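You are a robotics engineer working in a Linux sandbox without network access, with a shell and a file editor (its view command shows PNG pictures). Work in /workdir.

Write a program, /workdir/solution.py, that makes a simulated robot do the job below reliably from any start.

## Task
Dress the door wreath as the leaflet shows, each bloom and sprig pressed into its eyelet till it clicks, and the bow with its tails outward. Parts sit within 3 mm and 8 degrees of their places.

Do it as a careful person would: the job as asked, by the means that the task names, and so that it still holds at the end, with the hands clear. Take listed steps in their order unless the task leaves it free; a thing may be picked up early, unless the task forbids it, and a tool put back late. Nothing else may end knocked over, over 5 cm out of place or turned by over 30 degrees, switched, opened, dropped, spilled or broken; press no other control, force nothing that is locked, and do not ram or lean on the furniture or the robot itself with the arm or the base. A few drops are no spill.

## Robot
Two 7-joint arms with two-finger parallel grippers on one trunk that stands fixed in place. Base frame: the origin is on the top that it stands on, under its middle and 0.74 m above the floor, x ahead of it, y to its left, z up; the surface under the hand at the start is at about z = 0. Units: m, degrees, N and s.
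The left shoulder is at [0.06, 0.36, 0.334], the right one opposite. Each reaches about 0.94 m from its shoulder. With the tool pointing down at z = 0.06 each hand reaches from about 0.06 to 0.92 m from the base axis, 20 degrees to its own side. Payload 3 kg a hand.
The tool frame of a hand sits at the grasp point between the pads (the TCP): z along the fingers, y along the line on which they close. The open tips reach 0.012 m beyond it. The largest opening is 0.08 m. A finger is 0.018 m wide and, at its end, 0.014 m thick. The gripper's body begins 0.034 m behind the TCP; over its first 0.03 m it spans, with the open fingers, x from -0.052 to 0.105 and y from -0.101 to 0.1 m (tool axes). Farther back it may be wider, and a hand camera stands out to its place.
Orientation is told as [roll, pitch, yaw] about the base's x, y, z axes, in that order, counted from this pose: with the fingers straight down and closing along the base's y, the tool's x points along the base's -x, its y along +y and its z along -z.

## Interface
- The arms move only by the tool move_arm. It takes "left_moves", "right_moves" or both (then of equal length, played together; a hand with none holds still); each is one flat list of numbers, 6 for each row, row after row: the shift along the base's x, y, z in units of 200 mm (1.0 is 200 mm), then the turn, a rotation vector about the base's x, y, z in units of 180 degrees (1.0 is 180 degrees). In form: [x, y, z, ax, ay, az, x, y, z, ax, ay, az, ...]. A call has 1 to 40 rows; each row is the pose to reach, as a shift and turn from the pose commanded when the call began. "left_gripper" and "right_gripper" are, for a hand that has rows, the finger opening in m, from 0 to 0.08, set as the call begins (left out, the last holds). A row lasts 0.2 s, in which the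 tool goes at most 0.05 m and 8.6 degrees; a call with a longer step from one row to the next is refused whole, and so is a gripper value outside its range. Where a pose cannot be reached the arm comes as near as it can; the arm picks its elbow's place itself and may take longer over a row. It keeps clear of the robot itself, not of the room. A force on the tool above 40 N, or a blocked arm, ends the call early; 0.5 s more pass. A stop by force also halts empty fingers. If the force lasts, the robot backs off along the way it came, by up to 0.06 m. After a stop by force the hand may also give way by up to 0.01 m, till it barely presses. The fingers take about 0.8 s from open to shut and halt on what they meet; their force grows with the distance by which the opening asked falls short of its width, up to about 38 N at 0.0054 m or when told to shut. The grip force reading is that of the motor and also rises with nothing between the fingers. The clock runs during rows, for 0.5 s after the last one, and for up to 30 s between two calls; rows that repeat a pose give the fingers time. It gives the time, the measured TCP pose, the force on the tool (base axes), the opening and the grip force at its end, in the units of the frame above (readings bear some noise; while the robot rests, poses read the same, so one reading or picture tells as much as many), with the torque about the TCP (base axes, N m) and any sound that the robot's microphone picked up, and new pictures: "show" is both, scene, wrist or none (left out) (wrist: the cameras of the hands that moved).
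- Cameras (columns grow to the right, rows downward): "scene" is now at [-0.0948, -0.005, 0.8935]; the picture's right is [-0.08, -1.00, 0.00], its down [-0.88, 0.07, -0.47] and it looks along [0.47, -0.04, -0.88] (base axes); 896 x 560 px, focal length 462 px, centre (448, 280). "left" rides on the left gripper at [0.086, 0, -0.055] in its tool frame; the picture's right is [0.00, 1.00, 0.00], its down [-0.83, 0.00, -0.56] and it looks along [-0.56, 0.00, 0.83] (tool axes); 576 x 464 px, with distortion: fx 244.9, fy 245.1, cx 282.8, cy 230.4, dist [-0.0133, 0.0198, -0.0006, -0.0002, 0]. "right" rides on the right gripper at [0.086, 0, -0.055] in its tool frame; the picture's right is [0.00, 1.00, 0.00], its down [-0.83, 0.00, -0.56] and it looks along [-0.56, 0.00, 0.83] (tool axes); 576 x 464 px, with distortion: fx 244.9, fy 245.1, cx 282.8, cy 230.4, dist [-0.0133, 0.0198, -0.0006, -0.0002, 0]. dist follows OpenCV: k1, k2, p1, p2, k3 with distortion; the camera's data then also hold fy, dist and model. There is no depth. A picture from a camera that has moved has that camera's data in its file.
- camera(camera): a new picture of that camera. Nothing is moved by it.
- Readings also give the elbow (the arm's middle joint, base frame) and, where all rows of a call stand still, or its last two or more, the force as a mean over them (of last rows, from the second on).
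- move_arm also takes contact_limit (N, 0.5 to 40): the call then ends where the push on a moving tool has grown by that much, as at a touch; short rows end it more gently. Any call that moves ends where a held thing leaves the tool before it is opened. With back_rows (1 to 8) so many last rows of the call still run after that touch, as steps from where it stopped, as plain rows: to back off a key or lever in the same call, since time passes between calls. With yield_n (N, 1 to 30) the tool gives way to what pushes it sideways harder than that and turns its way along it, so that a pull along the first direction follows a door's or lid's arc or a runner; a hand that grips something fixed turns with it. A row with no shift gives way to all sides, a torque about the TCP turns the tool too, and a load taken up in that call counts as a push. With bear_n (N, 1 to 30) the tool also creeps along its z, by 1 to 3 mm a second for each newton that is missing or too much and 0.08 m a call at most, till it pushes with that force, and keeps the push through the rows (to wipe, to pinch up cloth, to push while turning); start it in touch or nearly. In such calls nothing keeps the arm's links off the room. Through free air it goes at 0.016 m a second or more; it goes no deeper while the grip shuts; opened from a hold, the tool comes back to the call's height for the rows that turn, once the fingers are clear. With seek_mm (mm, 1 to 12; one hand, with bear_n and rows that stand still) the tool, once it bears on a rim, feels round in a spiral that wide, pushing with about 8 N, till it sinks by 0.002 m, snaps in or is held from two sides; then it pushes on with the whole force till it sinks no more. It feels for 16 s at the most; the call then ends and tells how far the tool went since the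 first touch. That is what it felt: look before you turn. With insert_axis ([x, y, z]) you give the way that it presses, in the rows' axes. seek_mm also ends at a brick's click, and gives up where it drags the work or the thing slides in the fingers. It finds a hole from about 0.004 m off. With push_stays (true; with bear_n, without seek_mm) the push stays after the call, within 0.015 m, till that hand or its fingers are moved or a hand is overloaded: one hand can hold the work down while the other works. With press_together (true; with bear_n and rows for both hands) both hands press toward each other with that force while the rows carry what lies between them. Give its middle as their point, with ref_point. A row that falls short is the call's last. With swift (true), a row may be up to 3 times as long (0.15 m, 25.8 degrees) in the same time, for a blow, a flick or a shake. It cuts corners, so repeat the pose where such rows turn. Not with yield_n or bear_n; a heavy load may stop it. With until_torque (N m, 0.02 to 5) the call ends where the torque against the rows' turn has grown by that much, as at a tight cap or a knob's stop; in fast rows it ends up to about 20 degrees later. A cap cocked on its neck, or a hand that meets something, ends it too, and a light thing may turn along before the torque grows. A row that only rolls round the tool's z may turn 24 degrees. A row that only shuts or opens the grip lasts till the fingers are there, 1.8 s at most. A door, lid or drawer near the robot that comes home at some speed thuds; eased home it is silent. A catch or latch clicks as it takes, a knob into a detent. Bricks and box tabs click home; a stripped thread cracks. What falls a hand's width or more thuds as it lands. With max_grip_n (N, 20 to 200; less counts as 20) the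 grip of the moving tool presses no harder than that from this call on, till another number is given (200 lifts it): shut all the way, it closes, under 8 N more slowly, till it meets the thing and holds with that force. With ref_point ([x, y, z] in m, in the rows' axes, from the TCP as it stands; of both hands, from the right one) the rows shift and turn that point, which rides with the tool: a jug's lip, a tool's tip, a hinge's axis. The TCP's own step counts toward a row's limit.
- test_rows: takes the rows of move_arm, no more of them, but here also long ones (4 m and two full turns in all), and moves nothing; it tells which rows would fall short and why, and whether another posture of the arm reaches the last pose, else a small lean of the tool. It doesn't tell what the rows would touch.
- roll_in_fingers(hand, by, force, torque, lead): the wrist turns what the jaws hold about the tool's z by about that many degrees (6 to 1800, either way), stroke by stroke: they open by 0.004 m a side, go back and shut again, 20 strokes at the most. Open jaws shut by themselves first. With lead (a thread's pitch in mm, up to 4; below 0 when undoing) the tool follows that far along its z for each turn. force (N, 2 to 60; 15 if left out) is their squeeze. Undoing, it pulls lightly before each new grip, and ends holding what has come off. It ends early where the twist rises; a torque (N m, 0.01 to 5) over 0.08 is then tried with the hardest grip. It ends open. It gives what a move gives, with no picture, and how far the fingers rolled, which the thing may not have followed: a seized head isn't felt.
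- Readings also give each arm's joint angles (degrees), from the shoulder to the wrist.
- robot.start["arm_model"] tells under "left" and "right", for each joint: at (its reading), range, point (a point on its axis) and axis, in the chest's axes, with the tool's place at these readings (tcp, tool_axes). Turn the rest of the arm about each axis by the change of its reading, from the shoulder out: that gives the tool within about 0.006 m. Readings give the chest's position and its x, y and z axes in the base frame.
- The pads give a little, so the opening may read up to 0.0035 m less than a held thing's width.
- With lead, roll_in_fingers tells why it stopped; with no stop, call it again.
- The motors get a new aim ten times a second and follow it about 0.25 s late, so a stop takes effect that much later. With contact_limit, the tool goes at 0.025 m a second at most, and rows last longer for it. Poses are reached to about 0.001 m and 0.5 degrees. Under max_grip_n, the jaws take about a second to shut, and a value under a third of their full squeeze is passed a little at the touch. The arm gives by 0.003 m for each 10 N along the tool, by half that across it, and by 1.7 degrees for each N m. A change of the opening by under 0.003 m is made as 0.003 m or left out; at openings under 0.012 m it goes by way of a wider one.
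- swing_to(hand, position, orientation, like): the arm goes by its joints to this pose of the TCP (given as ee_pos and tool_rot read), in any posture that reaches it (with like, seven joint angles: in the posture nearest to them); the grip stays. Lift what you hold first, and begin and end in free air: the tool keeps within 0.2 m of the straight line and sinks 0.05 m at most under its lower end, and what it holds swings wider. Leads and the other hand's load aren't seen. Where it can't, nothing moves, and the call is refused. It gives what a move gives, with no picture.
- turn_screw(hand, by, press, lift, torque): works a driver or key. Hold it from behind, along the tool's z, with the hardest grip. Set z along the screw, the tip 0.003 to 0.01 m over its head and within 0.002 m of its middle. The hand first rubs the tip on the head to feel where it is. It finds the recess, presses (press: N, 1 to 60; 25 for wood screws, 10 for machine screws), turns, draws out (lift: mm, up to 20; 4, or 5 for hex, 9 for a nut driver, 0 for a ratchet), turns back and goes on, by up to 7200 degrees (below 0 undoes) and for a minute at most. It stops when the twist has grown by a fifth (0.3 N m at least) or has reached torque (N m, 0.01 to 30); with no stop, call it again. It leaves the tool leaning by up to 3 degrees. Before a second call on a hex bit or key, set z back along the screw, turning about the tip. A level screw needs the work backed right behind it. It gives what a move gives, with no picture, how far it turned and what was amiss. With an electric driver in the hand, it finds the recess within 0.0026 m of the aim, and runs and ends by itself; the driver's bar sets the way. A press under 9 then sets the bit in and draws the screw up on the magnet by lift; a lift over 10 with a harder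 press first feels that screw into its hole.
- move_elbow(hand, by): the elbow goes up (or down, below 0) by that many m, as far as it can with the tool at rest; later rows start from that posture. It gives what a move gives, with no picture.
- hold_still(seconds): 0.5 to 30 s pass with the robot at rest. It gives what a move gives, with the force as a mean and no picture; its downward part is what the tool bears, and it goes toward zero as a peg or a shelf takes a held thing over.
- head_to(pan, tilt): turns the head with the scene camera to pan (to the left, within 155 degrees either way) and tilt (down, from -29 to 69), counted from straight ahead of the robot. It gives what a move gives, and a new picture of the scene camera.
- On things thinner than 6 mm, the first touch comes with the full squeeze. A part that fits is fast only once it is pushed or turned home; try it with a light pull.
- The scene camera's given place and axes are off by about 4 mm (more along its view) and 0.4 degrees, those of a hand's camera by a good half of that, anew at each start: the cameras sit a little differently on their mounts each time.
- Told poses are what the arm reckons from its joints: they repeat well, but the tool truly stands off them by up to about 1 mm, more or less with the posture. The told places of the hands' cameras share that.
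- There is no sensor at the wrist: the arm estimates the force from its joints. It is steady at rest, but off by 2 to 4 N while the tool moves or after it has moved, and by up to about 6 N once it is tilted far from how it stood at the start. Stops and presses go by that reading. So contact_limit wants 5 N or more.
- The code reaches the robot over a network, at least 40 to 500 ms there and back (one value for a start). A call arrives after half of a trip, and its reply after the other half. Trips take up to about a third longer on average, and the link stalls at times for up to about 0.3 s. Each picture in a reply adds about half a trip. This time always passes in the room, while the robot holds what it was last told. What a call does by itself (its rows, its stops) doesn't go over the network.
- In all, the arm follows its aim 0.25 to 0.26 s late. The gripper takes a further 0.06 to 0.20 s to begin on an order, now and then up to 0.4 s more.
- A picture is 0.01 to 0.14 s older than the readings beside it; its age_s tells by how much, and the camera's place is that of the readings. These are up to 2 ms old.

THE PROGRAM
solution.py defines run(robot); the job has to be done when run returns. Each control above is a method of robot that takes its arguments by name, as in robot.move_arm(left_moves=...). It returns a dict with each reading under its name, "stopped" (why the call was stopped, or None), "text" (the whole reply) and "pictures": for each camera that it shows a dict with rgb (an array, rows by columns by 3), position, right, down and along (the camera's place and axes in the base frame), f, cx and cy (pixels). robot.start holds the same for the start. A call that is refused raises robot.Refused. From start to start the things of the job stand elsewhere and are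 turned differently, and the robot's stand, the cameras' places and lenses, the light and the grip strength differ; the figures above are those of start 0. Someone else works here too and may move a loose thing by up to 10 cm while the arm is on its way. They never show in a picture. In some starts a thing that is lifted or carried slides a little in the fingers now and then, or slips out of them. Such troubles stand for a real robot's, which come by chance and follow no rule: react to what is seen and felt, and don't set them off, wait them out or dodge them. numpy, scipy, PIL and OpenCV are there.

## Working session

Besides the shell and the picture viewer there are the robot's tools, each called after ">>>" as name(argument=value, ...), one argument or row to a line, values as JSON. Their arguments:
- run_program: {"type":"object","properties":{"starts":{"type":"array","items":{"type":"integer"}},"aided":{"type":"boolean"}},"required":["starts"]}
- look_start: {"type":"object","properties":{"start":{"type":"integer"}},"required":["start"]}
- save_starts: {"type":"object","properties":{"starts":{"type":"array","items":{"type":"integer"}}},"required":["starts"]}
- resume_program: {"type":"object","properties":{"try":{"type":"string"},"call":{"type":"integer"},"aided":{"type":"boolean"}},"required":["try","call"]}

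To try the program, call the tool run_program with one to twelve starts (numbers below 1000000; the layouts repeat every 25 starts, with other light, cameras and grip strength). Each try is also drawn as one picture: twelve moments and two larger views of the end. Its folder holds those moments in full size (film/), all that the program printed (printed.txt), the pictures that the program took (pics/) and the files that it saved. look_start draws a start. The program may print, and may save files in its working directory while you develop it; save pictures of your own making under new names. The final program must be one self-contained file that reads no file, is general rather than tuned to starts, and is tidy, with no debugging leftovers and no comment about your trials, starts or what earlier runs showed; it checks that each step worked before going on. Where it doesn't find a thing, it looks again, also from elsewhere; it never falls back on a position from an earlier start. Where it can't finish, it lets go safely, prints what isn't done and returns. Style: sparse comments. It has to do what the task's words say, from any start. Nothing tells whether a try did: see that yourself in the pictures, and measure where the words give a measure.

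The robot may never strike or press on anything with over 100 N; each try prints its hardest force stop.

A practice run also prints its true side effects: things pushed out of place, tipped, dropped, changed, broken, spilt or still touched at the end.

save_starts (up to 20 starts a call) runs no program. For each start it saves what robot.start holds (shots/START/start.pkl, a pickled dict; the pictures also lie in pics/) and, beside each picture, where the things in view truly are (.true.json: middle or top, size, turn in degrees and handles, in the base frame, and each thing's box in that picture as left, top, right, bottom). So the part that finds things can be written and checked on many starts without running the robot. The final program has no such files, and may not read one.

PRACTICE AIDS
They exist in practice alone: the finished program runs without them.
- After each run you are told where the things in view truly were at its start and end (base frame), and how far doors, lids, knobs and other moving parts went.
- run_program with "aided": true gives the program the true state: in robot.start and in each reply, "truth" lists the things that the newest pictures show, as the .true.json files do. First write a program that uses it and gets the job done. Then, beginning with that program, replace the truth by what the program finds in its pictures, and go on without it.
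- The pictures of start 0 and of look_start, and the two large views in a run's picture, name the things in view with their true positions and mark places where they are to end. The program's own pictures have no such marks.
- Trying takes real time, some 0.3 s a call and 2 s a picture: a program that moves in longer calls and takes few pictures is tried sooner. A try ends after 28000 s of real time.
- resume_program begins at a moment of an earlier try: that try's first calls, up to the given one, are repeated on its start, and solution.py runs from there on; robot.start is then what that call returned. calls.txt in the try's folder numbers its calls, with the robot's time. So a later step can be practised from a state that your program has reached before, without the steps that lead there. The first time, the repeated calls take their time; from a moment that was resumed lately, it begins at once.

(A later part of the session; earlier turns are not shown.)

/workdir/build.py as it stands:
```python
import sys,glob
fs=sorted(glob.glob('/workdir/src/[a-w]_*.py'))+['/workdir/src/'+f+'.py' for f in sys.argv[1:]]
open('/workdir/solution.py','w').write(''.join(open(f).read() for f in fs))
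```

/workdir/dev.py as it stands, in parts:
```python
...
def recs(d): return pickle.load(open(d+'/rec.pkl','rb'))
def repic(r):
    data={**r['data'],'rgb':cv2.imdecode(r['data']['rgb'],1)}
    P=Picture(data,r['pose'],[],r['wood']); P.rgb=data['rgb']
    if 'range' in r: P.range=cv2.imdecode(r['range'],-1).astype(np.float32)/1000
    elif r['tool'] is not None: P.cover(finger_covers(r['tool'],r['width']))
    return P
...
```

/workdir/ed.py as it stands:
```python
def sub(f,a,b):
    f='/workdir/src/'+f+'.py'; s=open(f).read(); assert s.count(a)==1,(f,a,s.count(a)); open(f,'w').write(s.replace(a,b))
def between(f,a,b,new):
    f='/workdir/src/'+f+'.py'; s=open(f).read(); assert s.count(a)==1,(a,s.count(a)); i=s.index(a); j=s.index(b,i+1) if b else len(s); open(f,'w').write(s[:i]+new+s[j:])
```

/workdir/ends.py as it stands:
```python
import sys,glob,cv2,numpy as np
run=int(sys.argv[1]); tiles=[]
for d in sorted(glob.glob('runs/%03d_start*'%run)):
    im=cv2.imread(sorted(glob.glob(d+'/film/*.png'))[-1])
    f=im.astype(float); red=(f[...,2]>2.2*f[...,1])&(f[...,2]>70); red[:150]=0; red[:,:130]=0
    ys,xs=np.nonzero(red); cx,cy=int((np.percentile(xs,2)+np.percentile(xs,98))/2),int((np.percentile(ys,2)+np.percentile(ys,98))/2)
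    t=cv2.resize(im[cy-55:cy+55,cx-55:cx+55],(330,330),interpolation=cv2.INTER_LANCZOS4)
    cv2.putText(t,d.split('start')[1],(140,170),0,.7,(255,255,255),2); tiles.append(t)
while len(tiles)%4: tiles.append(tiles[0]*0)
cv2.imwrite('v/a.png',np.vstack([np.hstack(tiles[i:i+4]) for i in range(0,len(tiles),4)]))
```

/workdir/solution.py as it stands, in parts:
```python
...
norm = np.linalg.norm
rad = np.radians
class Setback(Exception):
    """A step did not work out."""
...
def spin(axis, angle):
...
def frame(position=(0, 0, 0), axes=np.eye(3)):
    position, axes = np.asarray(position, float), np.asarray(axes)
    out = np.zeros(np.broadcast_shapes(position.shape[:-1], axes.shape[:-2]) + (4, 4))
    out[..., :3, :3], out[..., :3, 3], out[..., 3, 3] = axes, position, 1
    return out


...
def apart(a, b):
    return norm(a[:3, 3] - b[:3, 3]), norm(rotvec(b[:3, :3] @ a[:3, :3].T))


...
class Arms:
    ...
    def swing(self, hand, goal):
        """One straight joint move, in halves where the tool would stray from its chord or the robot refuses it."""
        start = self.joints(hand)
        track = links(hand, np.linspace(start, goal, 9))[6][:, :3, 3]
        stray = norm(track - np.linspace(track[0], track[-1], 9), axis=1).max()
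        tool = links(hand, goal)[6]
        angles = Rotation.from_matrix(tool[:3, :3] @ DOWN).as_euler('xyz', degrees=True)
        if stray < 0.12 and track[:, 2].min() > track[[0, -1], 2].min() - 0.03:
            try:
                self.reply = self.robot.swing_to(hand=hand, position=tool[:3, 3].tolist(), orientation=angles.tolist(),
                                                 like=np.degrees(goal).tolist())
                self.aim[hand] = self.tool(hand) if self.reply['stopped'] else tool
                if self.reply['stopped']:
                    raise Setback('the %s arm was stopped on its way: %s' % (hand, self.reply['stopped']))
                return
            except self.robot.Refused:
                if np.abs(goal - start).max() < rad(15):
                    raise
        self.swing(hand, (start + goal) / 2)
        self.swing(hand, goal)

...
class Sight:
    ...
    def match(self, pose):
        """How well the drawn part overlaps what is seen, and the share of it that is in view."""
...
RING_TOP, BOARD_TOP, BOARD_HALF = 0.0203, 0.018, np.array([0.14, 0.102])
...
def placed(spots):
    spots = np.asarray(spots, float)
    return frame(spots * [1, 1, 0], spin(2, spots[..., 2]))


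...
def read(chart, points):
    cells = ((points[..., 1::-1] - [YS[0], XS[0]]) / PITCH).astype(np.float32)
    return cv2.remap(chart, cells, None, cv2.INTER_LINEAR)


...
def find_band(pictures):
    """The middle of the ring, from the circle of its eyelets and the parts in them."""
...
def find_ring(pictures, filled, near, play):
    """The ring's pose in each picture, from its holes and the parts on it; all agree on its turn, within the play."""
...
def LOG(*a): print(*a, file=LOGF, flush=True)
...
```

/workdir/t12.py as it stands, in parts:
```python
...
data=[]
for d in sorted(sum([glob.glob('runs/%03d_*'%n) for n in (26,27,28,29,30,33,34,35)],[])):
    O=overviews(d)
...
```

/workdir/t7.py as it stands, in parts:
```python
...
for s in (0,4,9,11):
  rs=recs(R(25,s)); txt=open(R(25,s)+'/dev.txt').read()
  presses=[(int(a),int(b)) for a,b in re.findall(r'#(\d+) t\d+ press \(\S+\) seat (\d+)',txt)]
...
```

>>> run_program(
  starts=[115,118,124,113],
  aided=true,
)

```text
start 115: the program ran to its end; ended at 765 s after 412 calls; force stops 0; side effects: none; picture: runs/038_start115/film.png
truly, at the start (base frame, m): wreath ring middle [0.342, 0.112, 0.01], turned 90.0 degrees; leaf sprig middle [0.329, 0.472, 0.025], turned -90.0 degrees; wreath rose middle [0.266, -0.082, 0.027], turned -92.0 degrees; pompom flower middle [0.333, -0.229, 0.025], turned -92.0 degrees; wreath rose middle [0.257, 0.328, 0.027], turned -90.0 degrees; leaf sprig middle [0.401, 0.4, 0.025], turned -90.0 degrees; wreath rose middle [0.336, -0.157, 0.027], turned -92.0 degrees; wreath rose middle [0.401, 0.472, 0.027], turned -90.0 degrees; leaf sprig middle [0.338, -0.085, 0.025], turned -92.0 degrees; wreath rose middle [0.257, 0.472, 0.027], turned -90.0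 degrees; pompom flower middle [0.329, 0.328, 0.025], turned -90.0 degrees; wreath rose middle [0.168, -0.191, 0.021], turned -106.0 degrees; leaf sprig middle [0.408, -0.16, 0.025], turned -92.0 degrees; wreath rose middle [0.329, 0.4, 0.027], turned -90.0 degrees; pompom flower middle [0.189, -0.106, 0.019], turned -178.0 degrees; wreath rose middle [0.41, -0.088, 0.027], turned -92.0 degrees
truly, at the end (base frame, m): wreath ring middle [0.342, 0.113, 0.01], turned 90.0 degrees; leaf sprig middle [0.455, 0.049, 0.027], turned 162.0 degrees; wreath rose middle [0.424, 0.201, 0.029], turned -99.0 degrees; pompom flower middle [0.246, 0.174, 0.027], turned 6.0 degrees; wreath rose middle [0.349, -0.001, 0.029], turned -102.0 degrees; leaf sprig middle [0.456, 0.175, 0.027], turned -143.0 degrees; wreath rose middle [0.278, 0.2, 0.029], turned -41.0 degrees; pompom flower middle [0.245, 0.053, 0.027], turned -127.0 degrees; wreath rose middle [0.239, 0.094, 0.029], turned 154.0 degrees; leaf sprig middle [0.308, -0.001, 0.027], turned -48.0 degrees; wreath rose middle [0.239, 0.133, 0.029], turned -98.0 degrees; pompom flower middle [0.39, -0.003, 0.027], turned -119.0 degrees; wreath rose middle [0.277, 0.027, 0.029], turned -25.0 degrees; leaf sprig middle [0.309, 0.227, 0.027], turned 64.0 degrees; wreath rose middle [0.351, 0.227, 0.029], turned -107.0 degrees; pompom flower middle [0.392, 0.228, 0.027], turned 170.0 degrees

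start 118: the program ran to its end; ended at 851 s after 492 calls; force stops 0; side effects: none; picture: runs/038_start118/film.png
truly, at the start (base frame, m): wreath ring middle [0.33, 0.027, 0.01], turned -85.0 degrees; leaf sprig middle [0.329, 0.372, 0.025], turned -90.0 degrees; wreath rose middle [0.257, -0.178, 0.027], turned -90.0 degrees; pompom flower middle [0.329, -0.322, 0.025], turned -90.0 degrees; wreath rose middle [0.257, 0.228, 0.027], turned -90.0 degrees; leaf sprig middle [0.401, 0.3, 0.025], turned -90.0 degrees; wreath rose middle [0.329, -0.25, 0.027], turned -90.0 degrees; pompom flower middle [0.257, 0.3, 0.025], turned -90.0 degrees; wreath rose middle [0.401, 0.372, 0.027], turned -90.0 degrees; leaf sprig middle [0.329, -0.178, 0.025], turned -90.0 degrees; wreath rose middle [0.175, 0.325, 0.021], turned -134.0 degrees; pompom flower middle [0.329, 0.228, 0.025], turned -90.0 degrees; wreath rose middle [0.167, -0.273, 0.021], turned -88.0 degrees; leaf sprig middle [0.404, -0.37, 0.013], turned 165.0 degrees; wreath rose middle [0.329, 0.3, 0.027], turned -90.0 degrees; pompom flower middle [0.19, -0.199, 0.019], turned 27.0 degrees
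truly, at the end (base frame, m): wreath ring middle [0.329, 0.029, 0.01], turned -84.0 degrees; leaf sprig middle [0.351, 0.146, 0.027], turned -93.0 degrees; wreath rose middle [0.257, -0.067, 0.029], turned -135.0 degrees; pompom flower middle [0.419, 0.099, 0.027], turned -135.0 degrees; wreath rose middle [0.31, 0.141, 0.029], turned 168.0 degrees; leaf sprig middle [0.374, -0.082, 0.027], turned -66.0 degrees; wreath rose middle [0.385, 0.122, 0.029], turned -118.0 degrees; pompom flower middle [0.269, 0.139, 0.027], turned 153.0 degrees; wreath rose middle [0.43, 0.058, 0.029], turned -152.0 degrees; leaf sprig middle [0.222, -0.045, 0.027], turned -110.0 degrees; wreath rose middle [0.434, 0.019, 0.029], turned 96.0 degrees; pompom flower middle [0.291, -0.091, 0.027], turned -74.0 degrees; wreath rose middle [0.402, -0.051, 0.029], turned -119.0 degrees; leaf sprig middle [0.21, 0.08, 0.027], turned 95.0 degrees; wreath rose middle [0.332, -0.085, 0.029], turned -165.0 degrees; pompom flower middle [0.431, -0.022, 0.027], turned -55.0 degrees
Setback: the red rose is not where it was seen
Setback: the pompom is not in the fingers

start 124: the program ran to its end; ended at 1145 s after 542 calls; force stops 1, the hardest at 40 N; side effects: none; picture: runs/038_start124/film.png
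truly, at the start (base frame, m): wreath ring middle [0.348, -0.181, 0.01], turned -91.0 degrees; leaf sprig middle [0.334, 0.269, 0.018], turned -12.0 degrees; wreath rose middle [0.257, -0.378, 0.027], turned -90.0 degrees; pompom flower middle [0.329, -0.522, 0.025], turned -90.0 degrees; wreath rose middle [0.257, 0.028, 0.027], turned -90.0 degrees; leaf sprig middle [0.401, 0.1, 0.025], turned -90.0 degrees; wreath rose middle [0.329, -0.45, 0.027], turned -90.0 degrees; pompom flower middle [0.091, 0.052, 0.019], turned 145.0 degrees; wreath rose middle [0.401, 0.172, 0.027], turned -90.0 degrees; leaf sprig middle [0.329, -0.378, 0.025], turned -90.0 degrees; wreath rose middle [0.166, 0.108, 0.021], turned -31.0 degrees; pompom flower middle [0.329, 0.028, 0.025], turned -90.0 degrees; leaf sprig middle [0.401, -0.45, 0.025], turned -90.0 degrees; wreath rose middle [0.329, 0.1, 0.027], turned -90.0 degrees; wreath rose middle [0.401, -0.378, 0.027], turned -90.0 degrees; wreath bow middle [0.463, 0.1, 0.021], turned -90.0 degrees
truly, at the end (base frame, m): wreath ring middle [0.348, -0.18, 0.01], turned -91.0 degrees; leaf sprig middle [0.383, -0.066, 0.027], turned -40.0 degrees; wreath rose middle [0.266, -0.267, 0.029], turned -124.0 degrees; pompom flower middle [0.3, -0.064, 0.027], turned -34.0 degrees; wreath rose middle [0.341, -0.066, 0.029], turned -124.0 degrees; leaf sprig middle [0.233, -0.241, 0.027], turned 122.0 degrees; wreath rose middle [0.411, -0.267, 0.029], turned 27.0 degrees; pompom flower middle [0.445, -0.12, 0.027], turned 77.0 degrees; wreath rose middle [0.451, -0.161, 0.029], turned -86.0 degrees; leaf sprig middle [0.235, -0.115, 0.027], turned -33.0 degrees; wreath rose middle [0.451, -0.201, 0.029], turned -146.0 degrees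; pompom flower middle [0.444, -0.242, 0.027], turned 135.0 degrees; wreath rose middle [0.414, -0.094, 0.029], turned 159.0 degrees; leaf sprig middle [0.38, -0.294, 0.027], turned -62.0 degrees; wreath rose middle [0.338, -0.294, 0.029], turned -138.0 degrees; pompom flower middle [0.297, -0.294, 0.027], turned -130.0 degrees
Setback: the right arm refused its way
Setback: the right arm was stopped on its way: stopped (right hand): the held thing left the tool; the commanded pose is now the measured one
Setback: the right arm was stopped on its way: stopped (right hand): the held thing left the tool; the commanded pose is now the measured one

start 113: the program ran to its end; ended at 902 s after 501 calls; force stops 0; side effects: none; picture: runs/038_start113/film.png
truly, at the start (base frame, m): wreath ring middle [0.355, 0.122, 0.01], turned -88.0 degrees; wreath rose middle [0.257, -0.078, 0.027], turned -90.0 degrees; pompom flower middle [0.329, -0.222, 0.025], turned -90.0 degrees; wreath rose middle [0.259, 0.333, 0.027], turned -91.0 degrees; leaf sprig middle [0.405, 0.402, 0.025], turned -91.0 degrees; wreath rose middle [0.329, -0.15, 0.027], turned -90.0 degrees; pompom flower middle [0.261, 0.405, 0.025], turned -91.0 degrees; wreath rose middle [0.407, 0.474, 0.027], turned -91.0 degrees; leaf sprig middle [0.329, -0.078, 0.025], turned -90.0 degrees; pompom flower middle [0.331, 0.331, 0.025], turned -91.0 degrees; wreath rose middle [0.167, -0.124, 0.021], turned 100.0 degrees; leaf sprig middle [0.401, -0.15, 0.025], turned -90.0 degrees; wreath rose middle [0.333, 0.403, 0.027], turned -91.0 degrees; pompom flower middle [0.181, -0.223, 0.019], turned 124.0 degrees; wreath rose middle [0.401, -0.078, 0.027], turned -90.0 degrees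; wreath bow middle [0.467, 0.4, 0.021], turned -91.0 degrees
truly, at the end (base frame, m): wreath ring middle [0.357, 0.123, 0.01], turned -88.0 degrees; leaf sprig middle [0.394, 0.01, 0.027], turned -61.0 degrees; wreath rose middle [0.273, 0.209, 0.029], turned -100.0 degrees; pompom flower middle [0.303, 0.237, 0.027], turned -33.0 degrees; wreath rose middle [0.424, 0.039, 0.029], turned -48.0 degrees; leaf sprig middle [0.386, 0.239, 0.027], turned -125.0 degrees; wreath rose middle [0.345, 0.237, 0.029], turned -173.0 degrees; pompom flower middle [0.455, 0.066, 0.027], turned -23.0 degrees; wreath rose middle [0.279, 0.032, 0.029], turned -107.0 degrees; leaf sprig middle [0.241, 0.182, 0.027], turned -3.0 degrees; wreath rose middle [0.46, 0.107, 0.029], turned -46.0 degrees; pompom flower middle [0.451, 0.187, 0.027], turned 0.0 degrees; wreath rose middle [0.353, 0.009, 0.029], turned 63.0 degrees; leaf sprig middle [0.245, 0.057, 0.027], turned -111.0 degrees; wreath rose middle [0.418, 0.212, 0.029], turned 168.0 degrees; pompom flower middle [0.311, 0.007, 0.027], turned -128.0 degrees
```

```bash
cd /workdir && head -c 300 solution.py | head -3; grep -c "class Spy" solution.py; cat > t16.py <<'E'
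from rp import *
import re
E=[]
for d in sorted(sum([glob.glob('runs/%03d_*'%n) for n in (28,38)],[])):
    try: rs=recs(d)
    except Exception: continue
    filled=set()
    for l in open(d+'/dev.txt'):
        m=re.match(r'#(\d+) .*press .* seat (\d+) .*=====',l)
        if m: filled.add(int(m[2]))
        m=re.match(r'#(\d+) .*survey .* ring \[ *(\S+) +(\S+?) *\] (\S+)',l)
        if m and filled:
            n=int(m[1]); ring=placed([float(m[2])/1e3,float(m[3])/1e3,rad(float(m[4]))])
            i=max(k for k,r in enumerate(rs) if r['n']<=n); s=max(k for k in range(i) if rs[k]['camera']=='scene')
            def aim(r):
                v=r['pose'][:3,:3]@[0,-.07,1]; return norm((r['pose'][:3,3]+v*(RING_TOP-r['pose'][2,3])/v[2]-ring[:3,3])[:2])
            k=min(range(s+3,i+1),key=lambda k:aim(rs[k]))
            mid=find_band([repic(r) for r in rs[s:s+3]]); close=repic(rs[k])
            got=find_ring([close],filled,frame(mid,ring[:3,:3]@spin(2,.2)),rad(36))[0]
            e=apart(got,ring); E.append((norm(mid-ring[:3,3])*1e3,e[0]*1e3,np.degrees(e[1]),len(filled)))
            if len(filled)<17: print(d,n,np.round(E[-1],1),'last pic aimed %.0f mm off'%(aim(rs[i])*1e3))
E=np.array(E); print(len(E),np.percentile(E,[50,90,100],axis=0))
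E
timeout 560 python t16.py
```

```text
"""Dresses the door wreath: bow, sprigs, red roses, pompoms and pink roses, in the leaflet's order."""
import itertools
from collections import namedtuple
1
runs/028_start36 175 [6.1 1.2 0.4 3. ] last pic aimed 204 mm off
runs/028_start46 287 [0.9 0.6 0.4 4. ] last pic aimed 491 mm off
runs/028_start46 426 [1.  0.5 0.2 4. ] last pic aimed 478 mm off
runs/028_start46 584 [0.5 0.4 0.2 4. ] last pic aimed 539 mm off
runs/028_start49 297 [3.4 1.5 0.8 9. ] last pic aimed 349 mm off
runs/028_start55 345 [ 2.8  0.8  0.3 10. ] last pic aimed 311 mm off
runs/038_start118 165 [6.1 0.9 0.1 5. ] last pic aimed 6 mm off
runs/038_start118 370 [ 6.   2.1  0.3 12. ] last pic aimed 7 mm off
runs/038_start124 277 [2.  0.8 0.2 9. ] last pic aimed 3 mm off
runs/038_start124 365 [ 3.7  0.2  0.  12. ] last pic aimed 3 mm off
runs/038_start124 484 [ 3.4  1.6  0.1 15. ] last pic aimed 4 mm off
27 [[ 3.6555  1.707   0.2596 17.    ]
 [ 8.3574  3.1212  0.7918 17.    ]
 [17.1027  4.3627  2.1346 17.    ]]
```

```bash
cd /workdir && ./S 38; grep -n "REFUSED" runs/038_start124/dev.txt | cut -c1-260 | head -20
```

```text
== 038_start113 17 seated; seeks 1; downs 3; refused 2; END t 902.2 calls 501
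== 038_start115 17 seated; seeks 1; downs 0; refused 0; END t 764.9 calls 412
== 038_start118 17 seated; seeks 1; downs 1; refused 0; END t 851.4 calls 492
#154 t284 measure: Setback the red rose is not where it was seen
   #356 ! move_arm ['stopped in row 4 (left hand): the held thing left the tool; the commanded pose is now the measured one']
#357 t622 fit_next: Setback the pompom is not in the fingers
== 038_start124 17 seated; seeks 2; downs 2; refused 7; END t 1144.8 calls 542
#268 t562 fit_next: Setback the right arm refused its way
   #355 ! swing_to ['stopped (right hand): the held thing left the tool; the commanded pose is now the measured one']
#355 t744 set_down: Setback the right arm was stopped on its way: stopped (right hand): the held thing left the tool; the commande
   #475 ! swing_to ['stopped (right hand): the held thing left the tool; the commanded pose is now the measured one']
#475 t1005 enter: Setback the right arm was stopped on its way: stopped (right hand): the held thing left the tool; the commanded 
140:   #260 REFUSED swing_to it found no way there; nothing moved [-54.  -6.  14. 172.  13.  64.   8.]
141:   #262 REFUSED swing_to it found no way there; nothing moved [-54.  -6.  14. 172.  13.  64.   8.]
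142:   #264 REFUSED swing_to it found no way there; nothing moved [-54.  -6.  14. 172.  13.  64.   8.]
143:   #266 REFUSED swing_to it found no way there; nothing moved [-54.  -6.  14. 172.  13.  64.   8.]
144:   #268 REFUSED swing_to it found no way there; nothing moved [-54.  -6.  14. 172.  13.  64.   8.]
213:   #403 REFUSED swing_to it found no way there; nothing moved [  -9.   10.   -5.  155. -139.  -30.   24.]
214:   #404 REFUSED swing_to it found no way there; nothing moved [ -41.    8.   19.  153. -139.  -12.  -13.]
```

```bash
cd /workdir && python - <<'E'
from ed import *
sub('c_arms',"""raise Setback('the %s arm was stopped on its way: %s' % (hand, self.reply['stopped']))""","""raise Setback(self.reply['stopped'])""")
E
python build.py && cp -r src src_039 && grep -c "class Spy\|LOG\|truth" solution.py; awk 'length>120' solution.py | wc -l; python -c "import ast;ast.parse(open('/workdir/solution.py').read())"; md5sum solution.py
```

```text
0
0
924207acd6deb5b0810c7c1b93e6873b  solution.py
```

>>> run_program(
  starts=[140,138,143,149,141,146,136,130,145,148,129,144],
  aided=false,
)

```text
start 140: the program ran to its end; ended at 718 s after 428 calls; force stops 0; side effects: none; picture: runs/039_start140/film.png
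truly, at the start (base frame, m): wreath ring middle [0.342, 0.112, 0.01], turned 90.0 degrees; leaf sprig middle [0.329, 0.472, 0.025], turned -90.0 degrees; wreath rose middle [0.266, -0.082, 0.027], turned -92.0 degrees; pompom flower middle [0.333, -0.229, 0.025], turned -92.0 degrees; wreath rose middle [0.257, 0.328, 0.027], turned -90.0 degrees; leaf sprig middle [0.401, 0.4, 0.025], turned -90.0 degrees; wreath rose middle [0.336, -0.157, 0.027], turned -92.0 degrees; wreath rose middle [0.401, 0.472, 0.027], turned -90.0 degrees; leaf sprig middle [0.338, -0.085, 0.025], turned -92.0 degrees; wreath rose middle [0.257, 0.472, 0.027], turned -90.0 degrees; pompom flower middle [0.329, 0.328, 0.025], turned -90.0 degrees; wreath rose middle [0.168, -0.191, 0.021], turned -106.0 degrees; leaf sprig middle [0.408, -0.16, 0.025], turned -92.0 degrees; wreath rose middle [0.329, 0.4, 0.027], turned -90.0 degrees; pompom flower middle [0.189, -0.106, 0.019], turned -178.0 degrees; wreath rose middle [0.41, -0.088, 0.027], turned -92.0 degrees
truly, at the end (base frame, m): wreath ring middle [0.343, 0.114, 0.01], turned 90.0 degrees; leaf sprig middle [0.457, 0.051, 0.027], turned -161.0 degrees; wreath rose middle [0.424, 0.025, 0.029], turned -128.0 degrees; pompom flower middle [0.247, 0.175, 0.027], turned -164.0 degrees; wreath rose middle [0.278, 0.028, 0.029], turned -119.0 degrees; leaf sprig middle [0.309, 0.0, 0.027], turned -128.0 degrees; wreath rose middle [0.279, 0.201, 0.029], turned -84.0 degrees; pompom flower middle [0.392, -0.001, 0.027], turned -113.0 degrees; wreath rose middle [0.24, 0.134, 0.029], turned -167.0 degrees; leaf sprig middle [0.457, 0.176, 0.027], turned -155.0 degrees; wreath rose middle [0.425, 0.202, 0.029], turned -4.0 degrees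; pompom flower middle [0.393, 0.229, 0.027], turned -106.0 degrees; wreath rose middle [0.352, 0.228, 0.029], turned -50.0 degrees; leaf sprig middle [0.31, 0.229, 0.027], turned 61.0 degrees; wreath rose middle [0.351, 0.0, 0.029], turned -138.0 degrees; pompom flower middle [0.246, 0.054, 0.027], turned 143.0 degrees
Setback: the pink rose is not where it was seen

start 138: the program ran to its end; ended at 1303 s after 564 calls; force stops 0; side effects: none; picture: runs/039_start138/film.png
truly, at the start (base frame, m): wreath ring middle [0.355, 0.122, 0.01], turned -88.0 degrees; wreath rose middle [0.257, -0.078, 0.027], turned -90.0 degrees; pompom flower middle [0.329, -0.222, 0.025], turned -90.0 degrees; wreath rose middle [0.259, 0.333, 0.027], turned -91.0 degrees; leaf sprig middle [0.405, 0.402, 0.025], turned -91.0 degrees; wreath rose middle [0.329, -0.15, 0.027], turned -90.0 degrees; pompom flower middle [0.261, 0.405, 0.025], turned -91.0 degrees; wreath rose middle [0.407, 0.474, 0.027], turned -91.0 degrees; leaf sprig middle [0.329, -0.078, 0.025], turned -90.0 degrees; pompom flower middle [0.331, 0.331, 0.025], turned -91.0 degrees; wreath rose middle [0.167, -0.124, 0.021], turned 100.0 degrees; leaf sprig middle [0.401, -0.15, 0.025], turned -90.0 degrees; wreath rose middle [0.333, 0.403, 0.027], turned -91.0 degrees; pompom flower middle [0.181, -0.223, 0.019], turned 124.0 degrees; wreath rose middle [0.401, -0.078, 0.027], turned -90.0 degrees; wreath bow middle [0.467, 0.4, 0.021], turned -91.0 degrees
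truly, at the end (base frame, m): wreath ring middle [0.35, 0.136, 0.01], turned -84.0 degrees; leaf sprig middle [0.231, 0.187, 0.027], turned 180.0 degrees; wreath rose middle [0.451, 0.166, 0.029], turned -54.0 degrees; pompom flower middle [0.453, 0.085, 0.027], turned -114.0 degrees; wreath rose middle [0.33, 0.248, 0.029], turned -69.0 degrees; leaf sprig middle [0.395, 0.026, 0.027], turned -64.0 degrees; wreath rose middle [0.424, 0.056, 0.029], turned -75.0 degrees; pompom flower middle [0.289, 0.245, 0.027], turned -95.0 degrees; wreath rose middle [0.455, 0.127, 0.029], turned -76.0 degrees; leaf sprig middle [0.243, 0.062, 0.027], turned -155.0 degrees; wreath rose middle [0.279, 0.039, 0.029], turned -123.0 degrees; pompom flower middle [0.313, 0.016, 0.027], turned -155.0 degrees; wreath rose middle [0.406, 0.229, 0.029], turned 142.0 degrees; leaf sprig middle [0.372, 0.253, 0.027], turned -147.0 degrees; wreath rose middle [0.354, 0.022, 0.029], turned -126.0 degrees; pompom flower middle [0.44, 0.206, 0.027], turned -178.0 degrees
Setback: the ring is not where it was

start 143: the program ran to its end; ended at 928 s after 469 calls; force stops 0; side effects: none; picture: runs/039_start143/film.png
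truly, at the start (base frame, m): wreath ring middle [0.33, 0.027, 0.01], turned -85.0 degrees; leaf sprig middle [0.329, 0.372, 0.025], turned -90.0 degrees; wreath rose middle [0.257, -0.178, 0.027], turned -90.0 degrees; pompom flower middle [0.329, -0.322, 0.025], turned -90.0 degrees; wreath rose middle [0.257, 0.228, 0.027], turned -90.0 degrees; leaf sprig middle [0.401, 0.3, 0.025], turned -90.0 degrees; wreath rose middle [0.329, -0.25, 0.027], turned -90.0 degrees; pompom flower middle [0.257, 0.3, 0.025], turned -90.0 degrees; wreath rose middle [0.401, 0.372, 0.027], turned -90.0 degrees; leaf sprig middle [0.329, -0.178, 0.025], turned -90.0 degrees; wreath rose middle [0.175, 0.325, 0.021], turned -134.0 degrees; pompom flower middle [0.329, 0.228, 0.025], turned -90.0 degrees; wreath rose middle [0.167, -0.273, 0.021], turned -88.0 degrees; leaf sprig middle [0.404, -0.37, 0.013], turned 165.0 degrees; wreath rose middle [0.329, 0.3, 0.027], turned -90.0 degrees; pompom flower middle [0.19, -0.199, 0.019], turned 27.0 degrees
truly, at the end (base frame, m): wreath ring middle [0.331, 0.027, 0.01], turned -84.0 degrees; leaf sprig middle [0.211, 0.079, 0.027], turned -52.0 degrees; wreath rose middle [0.435, 0.018, 0.029], turned 71.0 degrees; pompom flower middle [0.293, -0.092, 0.027], turned -130.0 degrees; wreath rose middle [0.334, -0.087, 0.029], turned -75.0 degrees; leaf sprig middle [0.224, -0.047, 0.027], turned -177.0 degrees; wreath rose middle [0.311, 0.14, 0.029], turned -155.0 degrees; pompom flower middle [0.27, 0.137, 0.027], turned 147.0 degrees; wreath rose middle [0.431, 0.057, 0.029], turned -58.0 degrees; leaf sprig middle [0.353, 0.144, 0.027], turned -74.0 degrees; wreath rose middle [0.241, 0.107, 0.029], turned -150.0 degrees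; pompom flower middle [0.433, -0.023, 0.027], turned -180.0 degrees; wreath rose middle [0.404, -0.053, 0.029], turned -108.0 degrees; leaf sprig middle [0.376, -0.083, 0.027], turned 0.0 degrees; wreath rose middle [0.386, 0.12, 0.029], turned -177.0 degrees; pompom flower middle [0.421, 0.097, 0.027], turned 85.0 degrees
Setback: the views of the ring do not agree

start 149: the program ran to its end; ended at 960 s after 477 calls; force stops 0; side effects: none; picture: runs/039_start149/film.png
truly, at the start (base frame, m): wreath ring middle [0.348, -0.181, 0.01], turned -91.0 degrees; leaf sprig middle [0.334, 0.269, 0.018], turned -12.0 degrees; wreath rose middle [0.257, -0.378, 0.027], turned -90.0 degrees; pompom flower middle [0.329, -0.522, 0.025], turned -90.0 degrees; wreath rose middle [0.257, 0.028, 0.027], turned -90.0 degrees; leaf sprig middle [0.401, 0.1, 0.025], turned -90.0 degrees; wreath rose middle [0.329, -0.45, 0.027], turned -90.0 degrees; pompom flower middle [0.091, 0.052, 0.019], turned 145.0 degrees; wreath rose middle [0.401, 0.172, 0.027], turned -90.0 degrees; leaf sprig middle [0.329, -0.378, 0.025], turned -90.0 degrees; wreath rose middle [0.166, 0.108, 0.021], turned -31.0 degrees; pompom flower middle [0.329, 0.028, 0.025], turned -90.0 degrees; leaf sprig middle [0.401, -0.45, 0.025], turned -90.0 degrees; wreath rose middle [0.329, 0.1, 0.027], turned -90.0 degrees; wreath rose middle [0.401, -0.378, 0.027], turned -90.0 degrees; wreath bow middle [0.463, 0.1, 0.021], turned -90.0 degrees
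truly, at the end (base frame, m): wreath ring middle [0.343, -0.193, 0.01], turned -91.0 degrees; leaf sprig middle [0.374, -0.308, 0.027], turned -30.0 degrees; wreath rose middle [0.264, -0.103, 0.029], turned -77.0 degrees; pompom flower middle [0.439, -0.256, 0.027], turned -17.0 degrees; wreath rose middle [0.337, -0.079, 0.029], turned -104.0 degrees; leaf sprig middle [0.228, -0.254, 0.027], turned -43.0 degrees; wreath rose middle [0.406, -0.281, 0.029], turned -25.0 degrees; pompom flower middle [0.441, -0.134, 0.027], turned -178.0 degrees; wreath rose middle [0.446, -0.175, 0.029], turned -99.0 degrees; leaf sprig middle [0.23, -0.128, 0.027], turned -156.0 degrees; wreath rose middle [0.446, -0.215, 0.029], turned -167.0 degrees; pompom flower middle [0.291, -0.307, 0.027], turned -172.0 degrees; wreath rose middle [0.409, -0.107, 0.029], turned 160.0 degrees; leaf sprig middle [0.379, -0.079, 0.027], turned -121.0 degrees; wreath rose middle [0.333, -0.307, 0.029], turned -146.0 degrees; pompom flower middle [0.296, -0.077, 0.027], turned -26.0 degrees

start 141: the program ran to its end; ended at 791 s after 440 calls; force stops 0; side effects: none; picture: runs/039_start141/film.png
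truly, at the start (base frame, m): wreath ring middle [0.366, -0.075, 0.01], turned -89.0 degrees; leaf sprig middle [0.331, 0.264, 0.025], turned -87.0 degrees; wreath rose middle [0.265, -0.274, 0.027], turned -93.0 degrees; pompom flower middle [0.329, -0.422, 0.025], turned -93.0 degrees; wreath rose middle [0.266, 0.117, 0.027], turned -87.0 degrees; leaf sprig middle [0.523, 0.279, 0.013], turned -60.0 degrees; wreath rose middle [0.333, -0.35, 0.027], turned -93.0 degrees; pompom flower middle [0.078, 0.163, 0.019], turned -62.0 degrees; wreath rose middle [0.403, 0.267, 0.027], turned -87.0 degrees; leaf sprig middle [0.337, -0.278, 0.025], turned -93.0 degrees; wreath rose middle [0.156, 0.228, 0.021], turned -113.0 degrees; pompom flower middle [0.338, 0.12, 0.025], turned -87.0 degrees; wreath rose middle [0.257, -0.418, 0.027], turned -93.0 degrees; leaf sprig middle [0.405, -0.354, 0.025], turned -93.0 degrees; wreath rose middle [0.334, 0.192, 0.027], turned -87.0 degrees; wreath rose middle [0.409, -0.282, 0.027], turned -93.0 degrees
truly, at the end (base frame, m): wreath ring middle [0.376, -0.08, 0.01], turned -87.0 degrees; leaf sprig middle [0.403, 0.036, 0.027], turned 23.0 degrees; wreath rose middle [0.3, -0.173, 0.029], turned -27.0 degrees; pompom flower middle [0.32, 0.032, 0.027], turned -3.0 degrees; wreath rose middle [0.436, 0.01, 0.029], turned -97.0 degrees; leaf sprig middle [0.415, -0.192, 0.027], turned -42.0 degrees; wreath rose middle [0.374, -0.194, 0.029], turned -125.0 degrees; pompom flower middle [0.476, -0.135, 0.027], turned -104.0 degrees; wreath rose middle [0.48, -0.094, 0.029], turned -27.0 degrees; leaf sprig middle [0.266, -0.149, 0.027], turned -159.0 degrees; wreath rose middle [0.29, 0.004, 0.029], turned -44.0 degrees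; pompom flower middle [0.469, -0.014, 0.027], turned -117.0 degrees; wreath rose middle [0.362, 0.033, 0.029], turned 159.0 degrees; leaf sprig middle [0.259, -0.023, 0.027], turned -124.0 degrees; wreath rose middle [0.445, -0.163, 0.029], turned -88.0 degrees; pompom flower middle [0.332, -0.198, 0.027], turned -43.0 degrees

start 146: the program ran to its end; ended at 871 s after 510 calls; force stops 0; side effects: none; picture: runs/039_start146/film.png
truly, at the start (base frame, m): wreath ring middle [0.308, -0.226, 0.01], turned -89.0 degrees; leaf sprig middle [0.281, 0.155, 0.025], turned -158.0 degrees; wreath rose middle [0.213, -0.434, 0.027], turned -92.0 degrees; pompom flower middle [0.279, -0.581, 0.025], turned -92.0 degrees; wreath rose middle [0.207, -0.022, 0.027], turned -90.0 degrees; leaf sprig middle [0.476, 0.144, 0.013], turned -59.0 degrees; wreath rose middle [0.282, -0.509, 0.027], turned -92.0 degrees; pompom flower middle [0.109, 0.018, 0.019], turned -122.0 degrees; wreath rose middle [0.351, 0.122, 0.027], turned -90.0 degrees; leaf sprig middle [0.285, -0.437, 0.025], turned -92.0 degrees; wreath rose middle [0.207, 0.122, 0.027], turned -90.0 degrees; pompom flower middle [0.279, -0.022, 0.025], turned -90.0 degrees; wreath rose middle [0.207, -0.578, 0.027], turned -92.0 degrees; leaf sprig middle [0.354, -0.512, 0.025], turned -92.0 degrees; wreath rose middle [0.279, 0.05, 0.027], turned -90.0 degrees; wreath rose middle [0.357, -0.44, 0.027], turned -92.0 degrees
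truly, at the end (base frame, m): wreath ring middle [0.311, -0.228, 0.01], turned -88.0 degrees; leaf sprig middle [0.34, -0.112, 0.027], turned 157.0 degrees; wreath rose middle [0.413, -0.204, 0.029], turned 51.0 degrees; pompom flower middle [0.257, -0.114, 0.027], turned -27.0 degrees; wreath rose middle [0.298, -0.114, 0.029], turned -128.0 degrees; leaf sprig middle [0.348, -0.341, 0.027], turned -83.0 degrees; wreath rose middle [0.372, -0.139, 0.029], turned 142.0 degrees; pompom flower middle [0.405, -0.163, 0.027], turned -142.0 degrees; wreath rose middle [0.226, -0.142, 0.029], turned -144.0 degrees; leaf sprig middle [0.195, -0.169, 0.027], turned 12.0 degrees; wreath rose middle [0.232, -0.319, 0.03], turned 109.0 degrees; pompom flower middle [0.409, -0.285, 0.027], turned 108.0 degrees; wreath rose middle [0.378, -0.312, 0.029], turned 108.0 degrees; leaf sprig middle [0.199, -0.294, 0.027], turned -9.0 degrees; wreath rose middle [0.307, -0.342, 0.029], turned -81.0 degrees; pompom flower middle [0.265, -0.345, 0.027], turned -74.0 degrees
Setback: the red rose is not in the fingers
Setback: the pompom is not where it was seen

start 136: the program ran to its end; ended at 998 s after 509 calls; force stops 0; side effects: none; picture: runs/039_start136/film.png
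truly, at the start (base frame, m): wreath ring middle [0.326, -0.225, 0.01], turned -90.0 degrees; leaf sprig middle [0.279, 0.122, 0.025], turned -90.0 degrees; wreath rose middle [0.214, -0.439, 0.027], turned -88.0 degrees; pompom flower middle [0.291, -0.58, 0.025], turned -88.0 degrees; wreath rose middle [0.207, -0.022, 0.027], turned -90.0 degrees; leaf sprig middle [0.215, 0.22, 0.018], turned -169.0 degrees; wreath rose middle [0.288, -0.508, 0.027], turned -88.0 degrees; pompom flower middle [0.089, 0.046, 0.019], turned 176.0 degrees; wreath rose middle [0.351, 0.122, 0.027], turned -90.0 degrees; leaf sprig middle [0.286, -0.436, 0.025], turned -88.0 degrees; wreath rose middle [0.089, 0.12, 0.021], turned -150.0 degrees; pompom flower middle [0.279, -0.022, 0.025], turned -90.0 degrees; leaf sprig middle [0.36, -0.506, 0.025], turned -88.0 degrees; wreath rose middle [0.279, 0.05, 0.027], turned -90.0 degrees; wreath rose middle [0.358, -0.434, 0.027], turned -88.0 degrees; wreath bow middle [0.481, 0.108, 0.024], turned -57.0 degrees
truly, at the end (base frame, m): wreath ring middle [0.325, -0.223, 0.01], turned -90.0 degrees; leaf sprig middle [0.211, -0.286, 0.027], turned 17.0 degrees; wreath rose middle [0.244, -0.312, 0.029], turned -57.0 degrees; pompom flower middle [0.422, -0.284, 0.027], turned -131.0 degrees; wreath rose middle [0.317, -0.337, 0.029], turned -28.0 degrees; leaf sprig middle [0.211, -0.161, 0.027], turned -6.0 degrees; wreath rose middle [0.39, -0.31, 0.029], turned -44.0 degrees; pompom flower middle [0.276, -0.339, 0.027], turned 126.0 degrees; wreath rose middle [0.428, -0.203, 0.029], turned -160.0 degrees; leaf sprig middle [0.358, -0.338, 0.027], turned -143.0 degrees; wreath rose middle [0.428, -0.243, 0.029], turned 39.0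 degrees; pompom flower middle [0.275, -0.108, 0.027], turned -50.0 degrees; wreath rose middle [0.389, -0.136, 0.029], turned -178.0 degrees; leaf sprig middle [0.358, -0.109, 0.027], turned 54.0 degrees; wreath rose middle [0.317, -0.109, 0.029], turned -131.0 degrees; pompom flower middle [0.421, -0.163, 0.027], turned 39.0 degrees
Setback: the sprig is not in the fingers

start 130: the program ran to its end; ended at 1030 s after 555 calls; force stops 1, the hardest at 40 N; side effects: none; picture: runs/039_start130/film.png
truly, at the start (base frame, m): wreath ring middle [0.309, -0.23, 0.01], turned -92.0 degrees; leaf sprig middle [0.279, 0.127, 0.025], turned -88.0 degrees; wreath rose middle [0.206, -0.443, 0.027], turned -89.0 degrees; pompom flower middle [0.282, -0.585, 0.025], turned -89.0 degrees; wreath rose middle [0.212, -0.019, 0.027], turned -88.0 degrees; leaf sprig middle [0.416, -0.055, 0.013], turned 158.0 degrees; wreath rose middle [0.28, -0.513, 0.027], turned -89.0 degrees; pompom flower middle [0.061, 0.07, 0.019], turned -105.0 degrees; wreath rose middle [0.351, 0.13, 0.027], turned -88.0 degrees; leaf sprig middle [0.344, -0.637, 0.013], turned 174.0 degrees; wreath rose middle [0.207, 0.125, 0.027], turned -88.0 degrees; pompom flower middle [0.284, -0.017, 0.025], turned -88.0 degrees; leaf sprig middle [0.352, -0.512, 0.025], turned -89.0 degrees; wreath rose middle [0.282, 0.055, 0.027], turned -88.0 degrees; wreath rose middle [0.35, -0.44, 0.027], turned -89.0 degrees; wreath bow middle [0.416, 0.06, 0.021], turned -88.0 degrees
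truly, at the end (base frame, m): wreath ring middle [0.308, -0.234, 0.01], turned -93.0 degrees; leaf sprig middle [0.191, -0.291, 0.027], turned -82.0 degrees; wreath rose middle [0.223, -0.318, 0.029], turned -44.0 degrees; pompom flower middle [0.263, -0.117, 0.027], turned 5.0 degrees; wreath rose middle [0.369, -0.323, 0.029], turned -103.0 degrees; leaf sprig middle [0.197, -0.166, 0.027], turned 40.0 degrees; wreath rose middle [0.305, -0.119, 0.029], turned 31.0 degrees; pompom flower middle [0.407, -0.177, 0.028], turned 172.0 degrees; wreath rose middle [0.23, -0.142, 0.029], turned -160.0 degrees; leaf sprig middle [0.346, -0.121, 0.027], turned 57.0 degrees; wreath rose middle [0.41, -0.258, 0.029], turned -112.0 degrees; pompom flower middle [0.253, -0.347, 0.027], turned 103.0 degrees; wreath rose middle [0.376, -0.15, 0.029], turned -89.0 degrees; leaf sprig middle [0.336, -0.349, 0.027], turned 152.0 degrees; wreath rose middle [0.295, -0.347, 0.029], turned -29.0 degrees; pompom flower middle [0.402, -0.298, 0.027], turned 28.0 degrees
Setback: stopped (right hand): the held thing left the tool; the commanded pose is now the measured one

start 145: the program ran to its end; ended at 924 s after 443 calls; force stops 0; side effects: none; picture: runs/039_start145/film.png
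truly, at the start (base frame, m): wreath ring middle [0.371, 0.134, 0.01], turned -90.0 degrees; leaf sprig middle [0.32, 0.568, 0.018], turned 42.0 degrees; wreath rose middle [0.257, -0.078, 0.027], turned -90.0 degrees; pompom flower middle [0.329, -0.222, 0.025], turned -90.0 degrees; wreath rose middle [0.262, 0.323, 0.027], turned -89.0 degrees; leaf sprig middle [0.406, 0.397, 0.025], turned -89.0 degrees; wreath rose middle [0.329, -0.15, 0.027], turned -90.0 degrees; pompom flower middle [0.262, 0.395, 0.025], turned -89.0 degrees; wreath rose middle [0.405, 0.469, 0.027], turned -89.0 degrees; leaf sprig middle [0.329, -0.078, 0.025], turned -90.0 degrees; pompom flower middle [0.334, 0.324, 0.025], turned -89.0 degrees; wreath rose middle [0.257, -0.222, 0.027], turned -90.0 degrees; leaf sprig middle [0.401, -0.15, 0.025], turned -90.0 degrees; wreath rose middle [0.334, 0.396, 0.027], turned -89.0 degrees; pompom flower middle [0.183, -0.126, 0.019], turned -84.0 degrees; wreath rose middle [0.401, -0.078, 0.027], turned -90.0 degrees
truly, at the end (base frame, m): wreath ring middle [0.367, 0.133, 0.01], turned -91.0 degrees; leaf sprig middle [0.398, 0.018, 0.027], turned 1.0 degrees; wreath rose middle [0.287, 0.223, 0.029], turned -65.0 degrees; pompom flower middle [0.315, 0.019, 0.027], turned -143.0 degrees; wreath rose middle [0.429, 0.045, 0.029], turned -35.0 degrees; leaf sprig middle [0.251, 0.073, 0.027], turned -119.0 degrees; wreath rose middle [0.361, 0.247, 0.029], turned -83.0 degrees; pompom flower middle [0.462, 0.07, 0.027], turned -13.0 degrees; wreath rose middle [0.469, 0.111, 0.029], turned -127.0 degrees; leaf sprig middle [0.403, 0.246, 0.027], turned -8.0 degrees; wreath rose middle [0.47, 0.15, 0.029], turned -54.0 degrees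; pompom flower middle [0.32, 0.249, 0.027], turned -71.0 degrees; wreath rose middle [0.356, 0.019, 0.029], turned 6.0 degrees; leaf sprig middle [0.254, 0.198, 0.027], turned -38.0 degrees; wreath rose middle [0.433, 0.218, 0.029], turned 172.0 degrees; pompom flower middle [0.464, 0.191, 0.027], turned -114.0 degrees

start 148: the program ran to its end; ended at 857 s after 453 calls; force stops 0; side effects: none; picture: runs/039_start148/film.png
truly, at the start (base frame, m): wreath ring middle [0.358, -0.079, 0.01], turned 3.0 degrees; leaf sprig middle [0.34, 0.322, 0.013], turned 68.0 degrees; wreath rose middle [0.268, -0.287, 0.027], turned -89.0 degrees; pompom flower middle [0.343, -0.43, 0.025], turned -89.0 degrees; wreath rose middle [0.257, 0.128, 0.027], turned -90.0 degrees; leaf sprig middle [0.401, 0.2, 0.025], turned -90.0 degrees; wreath rose middle [0.341, -0.358, 0.027], turned -89.0 degrees; pompom flower middle [0.117, 0.208, 0.019], turned 118.0 degrees; wreath rose middle [0.401, 0.272, 0.027], turned -90.0 degrees; leaf sprig middle [0.34, -0.286, 0.025], turned -89.0 degrees; wreath rose middle [0.257, 0.272, 0.027], turned -90.0 degrees; pompom flower middle [0.329, 0.128, 0.025], turned -90.0 degrees; wreath rose middle [0.271, -0.431, 0.027], turned -89.0 degrees; leaf sprig middle [0.413, -0.356, 0.025], turned -89.0 degrees; wreath rose middle [0.329, 0.2, 0.027], turned -90.0 degrees; pompom flower middle [0.171, -0.311, 0.019], turned -155.0 degrees
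truly, at the end (base frame, m): wreath ring middle [0.363, -0.078, 0.01], turned 3.0 degrees; leaf sprig middle [0.307, -0.195, 0.027], turned -65.0 degrees; wreath rose middle [0.377, 0.026, 0.029], turned -108.0 degrees; pompom flower middle [0.418, 0.022, 0.027], turned -29.0 degrees; wreath rose middle [0.273, -0.018, 0.029], turned -124.0 degrees; leaf sprig middle [0.247, -0.051, 0.027], turned -81.0 degrees; wreath rose middle [0.446, -0.009, 0.029], turned -28.0 degrees; pompom flower middle [0.297, 0.015, 0.027], turned -162.0 degrees; wreath rose middle [0.279, -0.164, 0.029], turned 145.0 degrees; leaf sprig middle [0.475, -0.038, 0.027], turned -71.0 degrees; wreath rose middle [0.456, -0.154, 0.029], turned 171.0 degrees; pompom flower middle [0.251, -0.134, 0.027], turned -176.0 degrees; wreath rose middle [0.477, -0.08, 0.029], turned -20.0 degrees; leaf sprig middle [0.432, -0.188, 0.027], turned 163.0 degrees; wreath rose middle [0.25, -0.092, 0.029], turned -47.0 degrees; pompom flower middle [0.481, -0.121, 0.027], turned 11.0 degrees
Setback: the left arm refused its way

start 129: the program ran to its end; ended at 927 s after 504 calls; force stops 1, the hardest at 40 N; side effects: none; picture: runs/039_start129/film.png
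truly, at the start (base frame, m): wreath ring middle [0.31, 0.03, 0.01], turned 88.0 degrees; leaf sprig middle [0.329, 0.372, 0.025], turned -90.0 degrees; wreath rose middle [0.264, -0.175, 0.027], turned -92.0 degrees; pompom flower middle [0.332, -0.321, 0.025], turned -92.0 degrees; wreath rose middle [0.257, 0.228, 0.027], turned -90.0 degrees; leaf sprig middle [0.401, 0.3, 0.025], turned -90.0 degrees; wreath rose middle [0.334, -0.249, 0.027], turned -92.0 degrees; pompom flower middle [0.199, 0.304, 0.014], turned 100.0 degrees; wreath rose middle [0.401, 0.372, 0.027], turned -90.0 degrees; leaf sprig middle [0.336, -0.177, 0.025], turned -92.0 degrees; wreath rose middle [0.257, 0.372, 0.027], turned -90.0 degrees; pompom flower middle [0.329, 0.228, 0.025], turned -90.0 degrees; wreath rose middle [0.184, -0.278, 0.021], turned 26.0 degrees; leaf sprig middle [0.406, -0.251, 0.025], turned -92.0 degrees; wreath rose middle [0.329, 0.3, 0.027], turned -90.0 degrees; pompom flower middle [0.193, -0.202, 0.019], turned -123.0 degrees
truly, at the end (base frame, m): wreath ring middle [0.265, 0.046, 0.01], turned 88.0 degrees; leaf sprig middle [0.236, 0.162, 0.027], turned -97.0 degrees; wreath rose middle [0.343, -0.045, 0.029], turned -78.0 degrees; pompom flower middle [0.319, 0.159, 0.027], turned -136.0 degrees; wreath rose middle [0.277, 0.16, 0.029], turned -119.0 degrees; leaf sprig middle [0.377, -0.021, 0.027], turned 126.0 degrees; wreath rose middle [0.204, 0.135, 0.029], turned -20.0 degrees; pompom flower middle [0.31, -0.071, 0.027], turned 151.0 degrees; wreath rose middle [0.161, 0.03, 0.029], turned 139.0 degrees; leaf sprig middle [0.381, 0.105, 0.027], turned 39.0 degrees; wreath rose middle [0.163, 0.07, 0.029], turned -10.0 degrees;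 pompom flower middle [0.171, 0.11, 0.027], turned -63.0 degrees; wreath rose middle [0.197, -0.038, 0.029], turned -72.0 degrees; leaf sprig middle [0.228, -0.067, 0.027], turned -80.0 degrees; wreath rose middle [0.269, -0.068, 0.029], turned -10.0 degrees; pompom flower middle [0.166, -0.011, 0.027], turned 175.0 degrees
Setback: the ring is not where it was

start 144: the program ran to its end; ended at 952 s after 490 calls; force stops 0; side effects: none; picture: runs/039_start144/film.png
truly, at the start (base frame, m): wreath ring middle [0.362, 0.03, 0.01], turned -92.0 degrees; leaf sprig middle [0.299, 0.469, 0.018], turned -167.0 degrees; wreath rose middle [0.257, -0.178, 0.027], turned -90.0 degrees; pompom flower middle [0.329, -0.322, 0.025], turned -90.0 degrees; wreath rose middle [0.257, 0.228, 0.027], turned -90.0 degrees; leaf sprig middle [0.401, 0.3, 0.025], turned -90.0 degrees; wreath rose middle [0.329, -0.25, 0.027], turned -90.0 degrees; pompom flower middle [0.157, 0.252, 0.019], turned 9.0 degrees; wreath rose middle [0.401, 0.372, 0.027], turned -90.0 degrees; leaf sprig middle [0.329, -0.178, 0.025], turned -90.0 degrees; wreath rose middle [0.084, 0.189, 0.021], turned -128.0 degrees; pompom flower middle [0.329, 0.228, 0.025], turned -90.0 degrees; wreath rose middle [0.257, -0.322, 0.027], turned -90.0 degrees; leaf sprig middle [0.401, -0.25, 0.025], turned -90.0 degrees; wreath rose middle [0.329, 0.3, 0.027], turned -90.0 degrees; pompom flower middle [0.172, -0.277, 0.019], turned 172.0 degrees
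truly, at the end (base frame, m): wreath ring middle [0.36, 0.03, 0.01], turned -91.0 degrees; leaf sprig middle [0.391, -0.085, 0.027], turned -107.0 degrees; wreath rose middle [0.464, 0.047, 0.029], turned 30.0 degrees; pompom flower middle [0.458, 0.088, 0.027], turned -46.0 degrees; wreath rose middle [0.355, 0.144, 0.029], turned 169.0 degrees; leaf sprig middle [0.245, -0.03, 0.027], turned -179.0 degrees; wreath rose middle [0.427, 0.116, 0.029], turned -119.0 degrees; pompom flower middle [0.455, -0.033, 0.027], turned 121.0 degrees; wreath rose middle [0.281, 0.121, 0.029], turned 3.0 degrees; leaf sprig middle [0.396, 0.144, 0.027], turned -138.0 degrees; wreath rose middle [0.463, 0.008, 0.029], turned -108.0 degrees; pompom flower middle [0.314, 0.147, 0.027], turned -69.0 degrees; wreath rose middle [0.349, -0.083, 0.029], turned -104.0 degrees; leaf sprig middle [0.248, 0.096, 0.027], turned -82.0 degrees; wreath rose middle [0.423, -0.058, 0.029], turned -84.0 degrees; pompom flower middle [0.308, -0.084, 0.027], turned 79.0 degrees
```

```bash
cd /workdir; python ends.py 39; grep -n head_to runs/039_start129/calls.txt; grep -n head_to runs/039_start138/calls.txt; for s in 129 138; do awk '{d=$2-p; if (d>12 && NR>1) printf "%s(+%.0fs %s) ", $1, d, $4; p=$2}' runs/039_start$s/calls.txt; echo; done
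```

```text
1:1 1.2 s head_to
6:6 9.7 s head_to
69:69 150.2 s head_to
1:1 1.4 s head_to
6:6 11.5 s head_to
185:185 501.8 s head_to
268(+17s move_arm) 
47(+18s move_arm) 58(+13s swing_to) 167(+18s move_arm) 213(+12s swing_to) 
```

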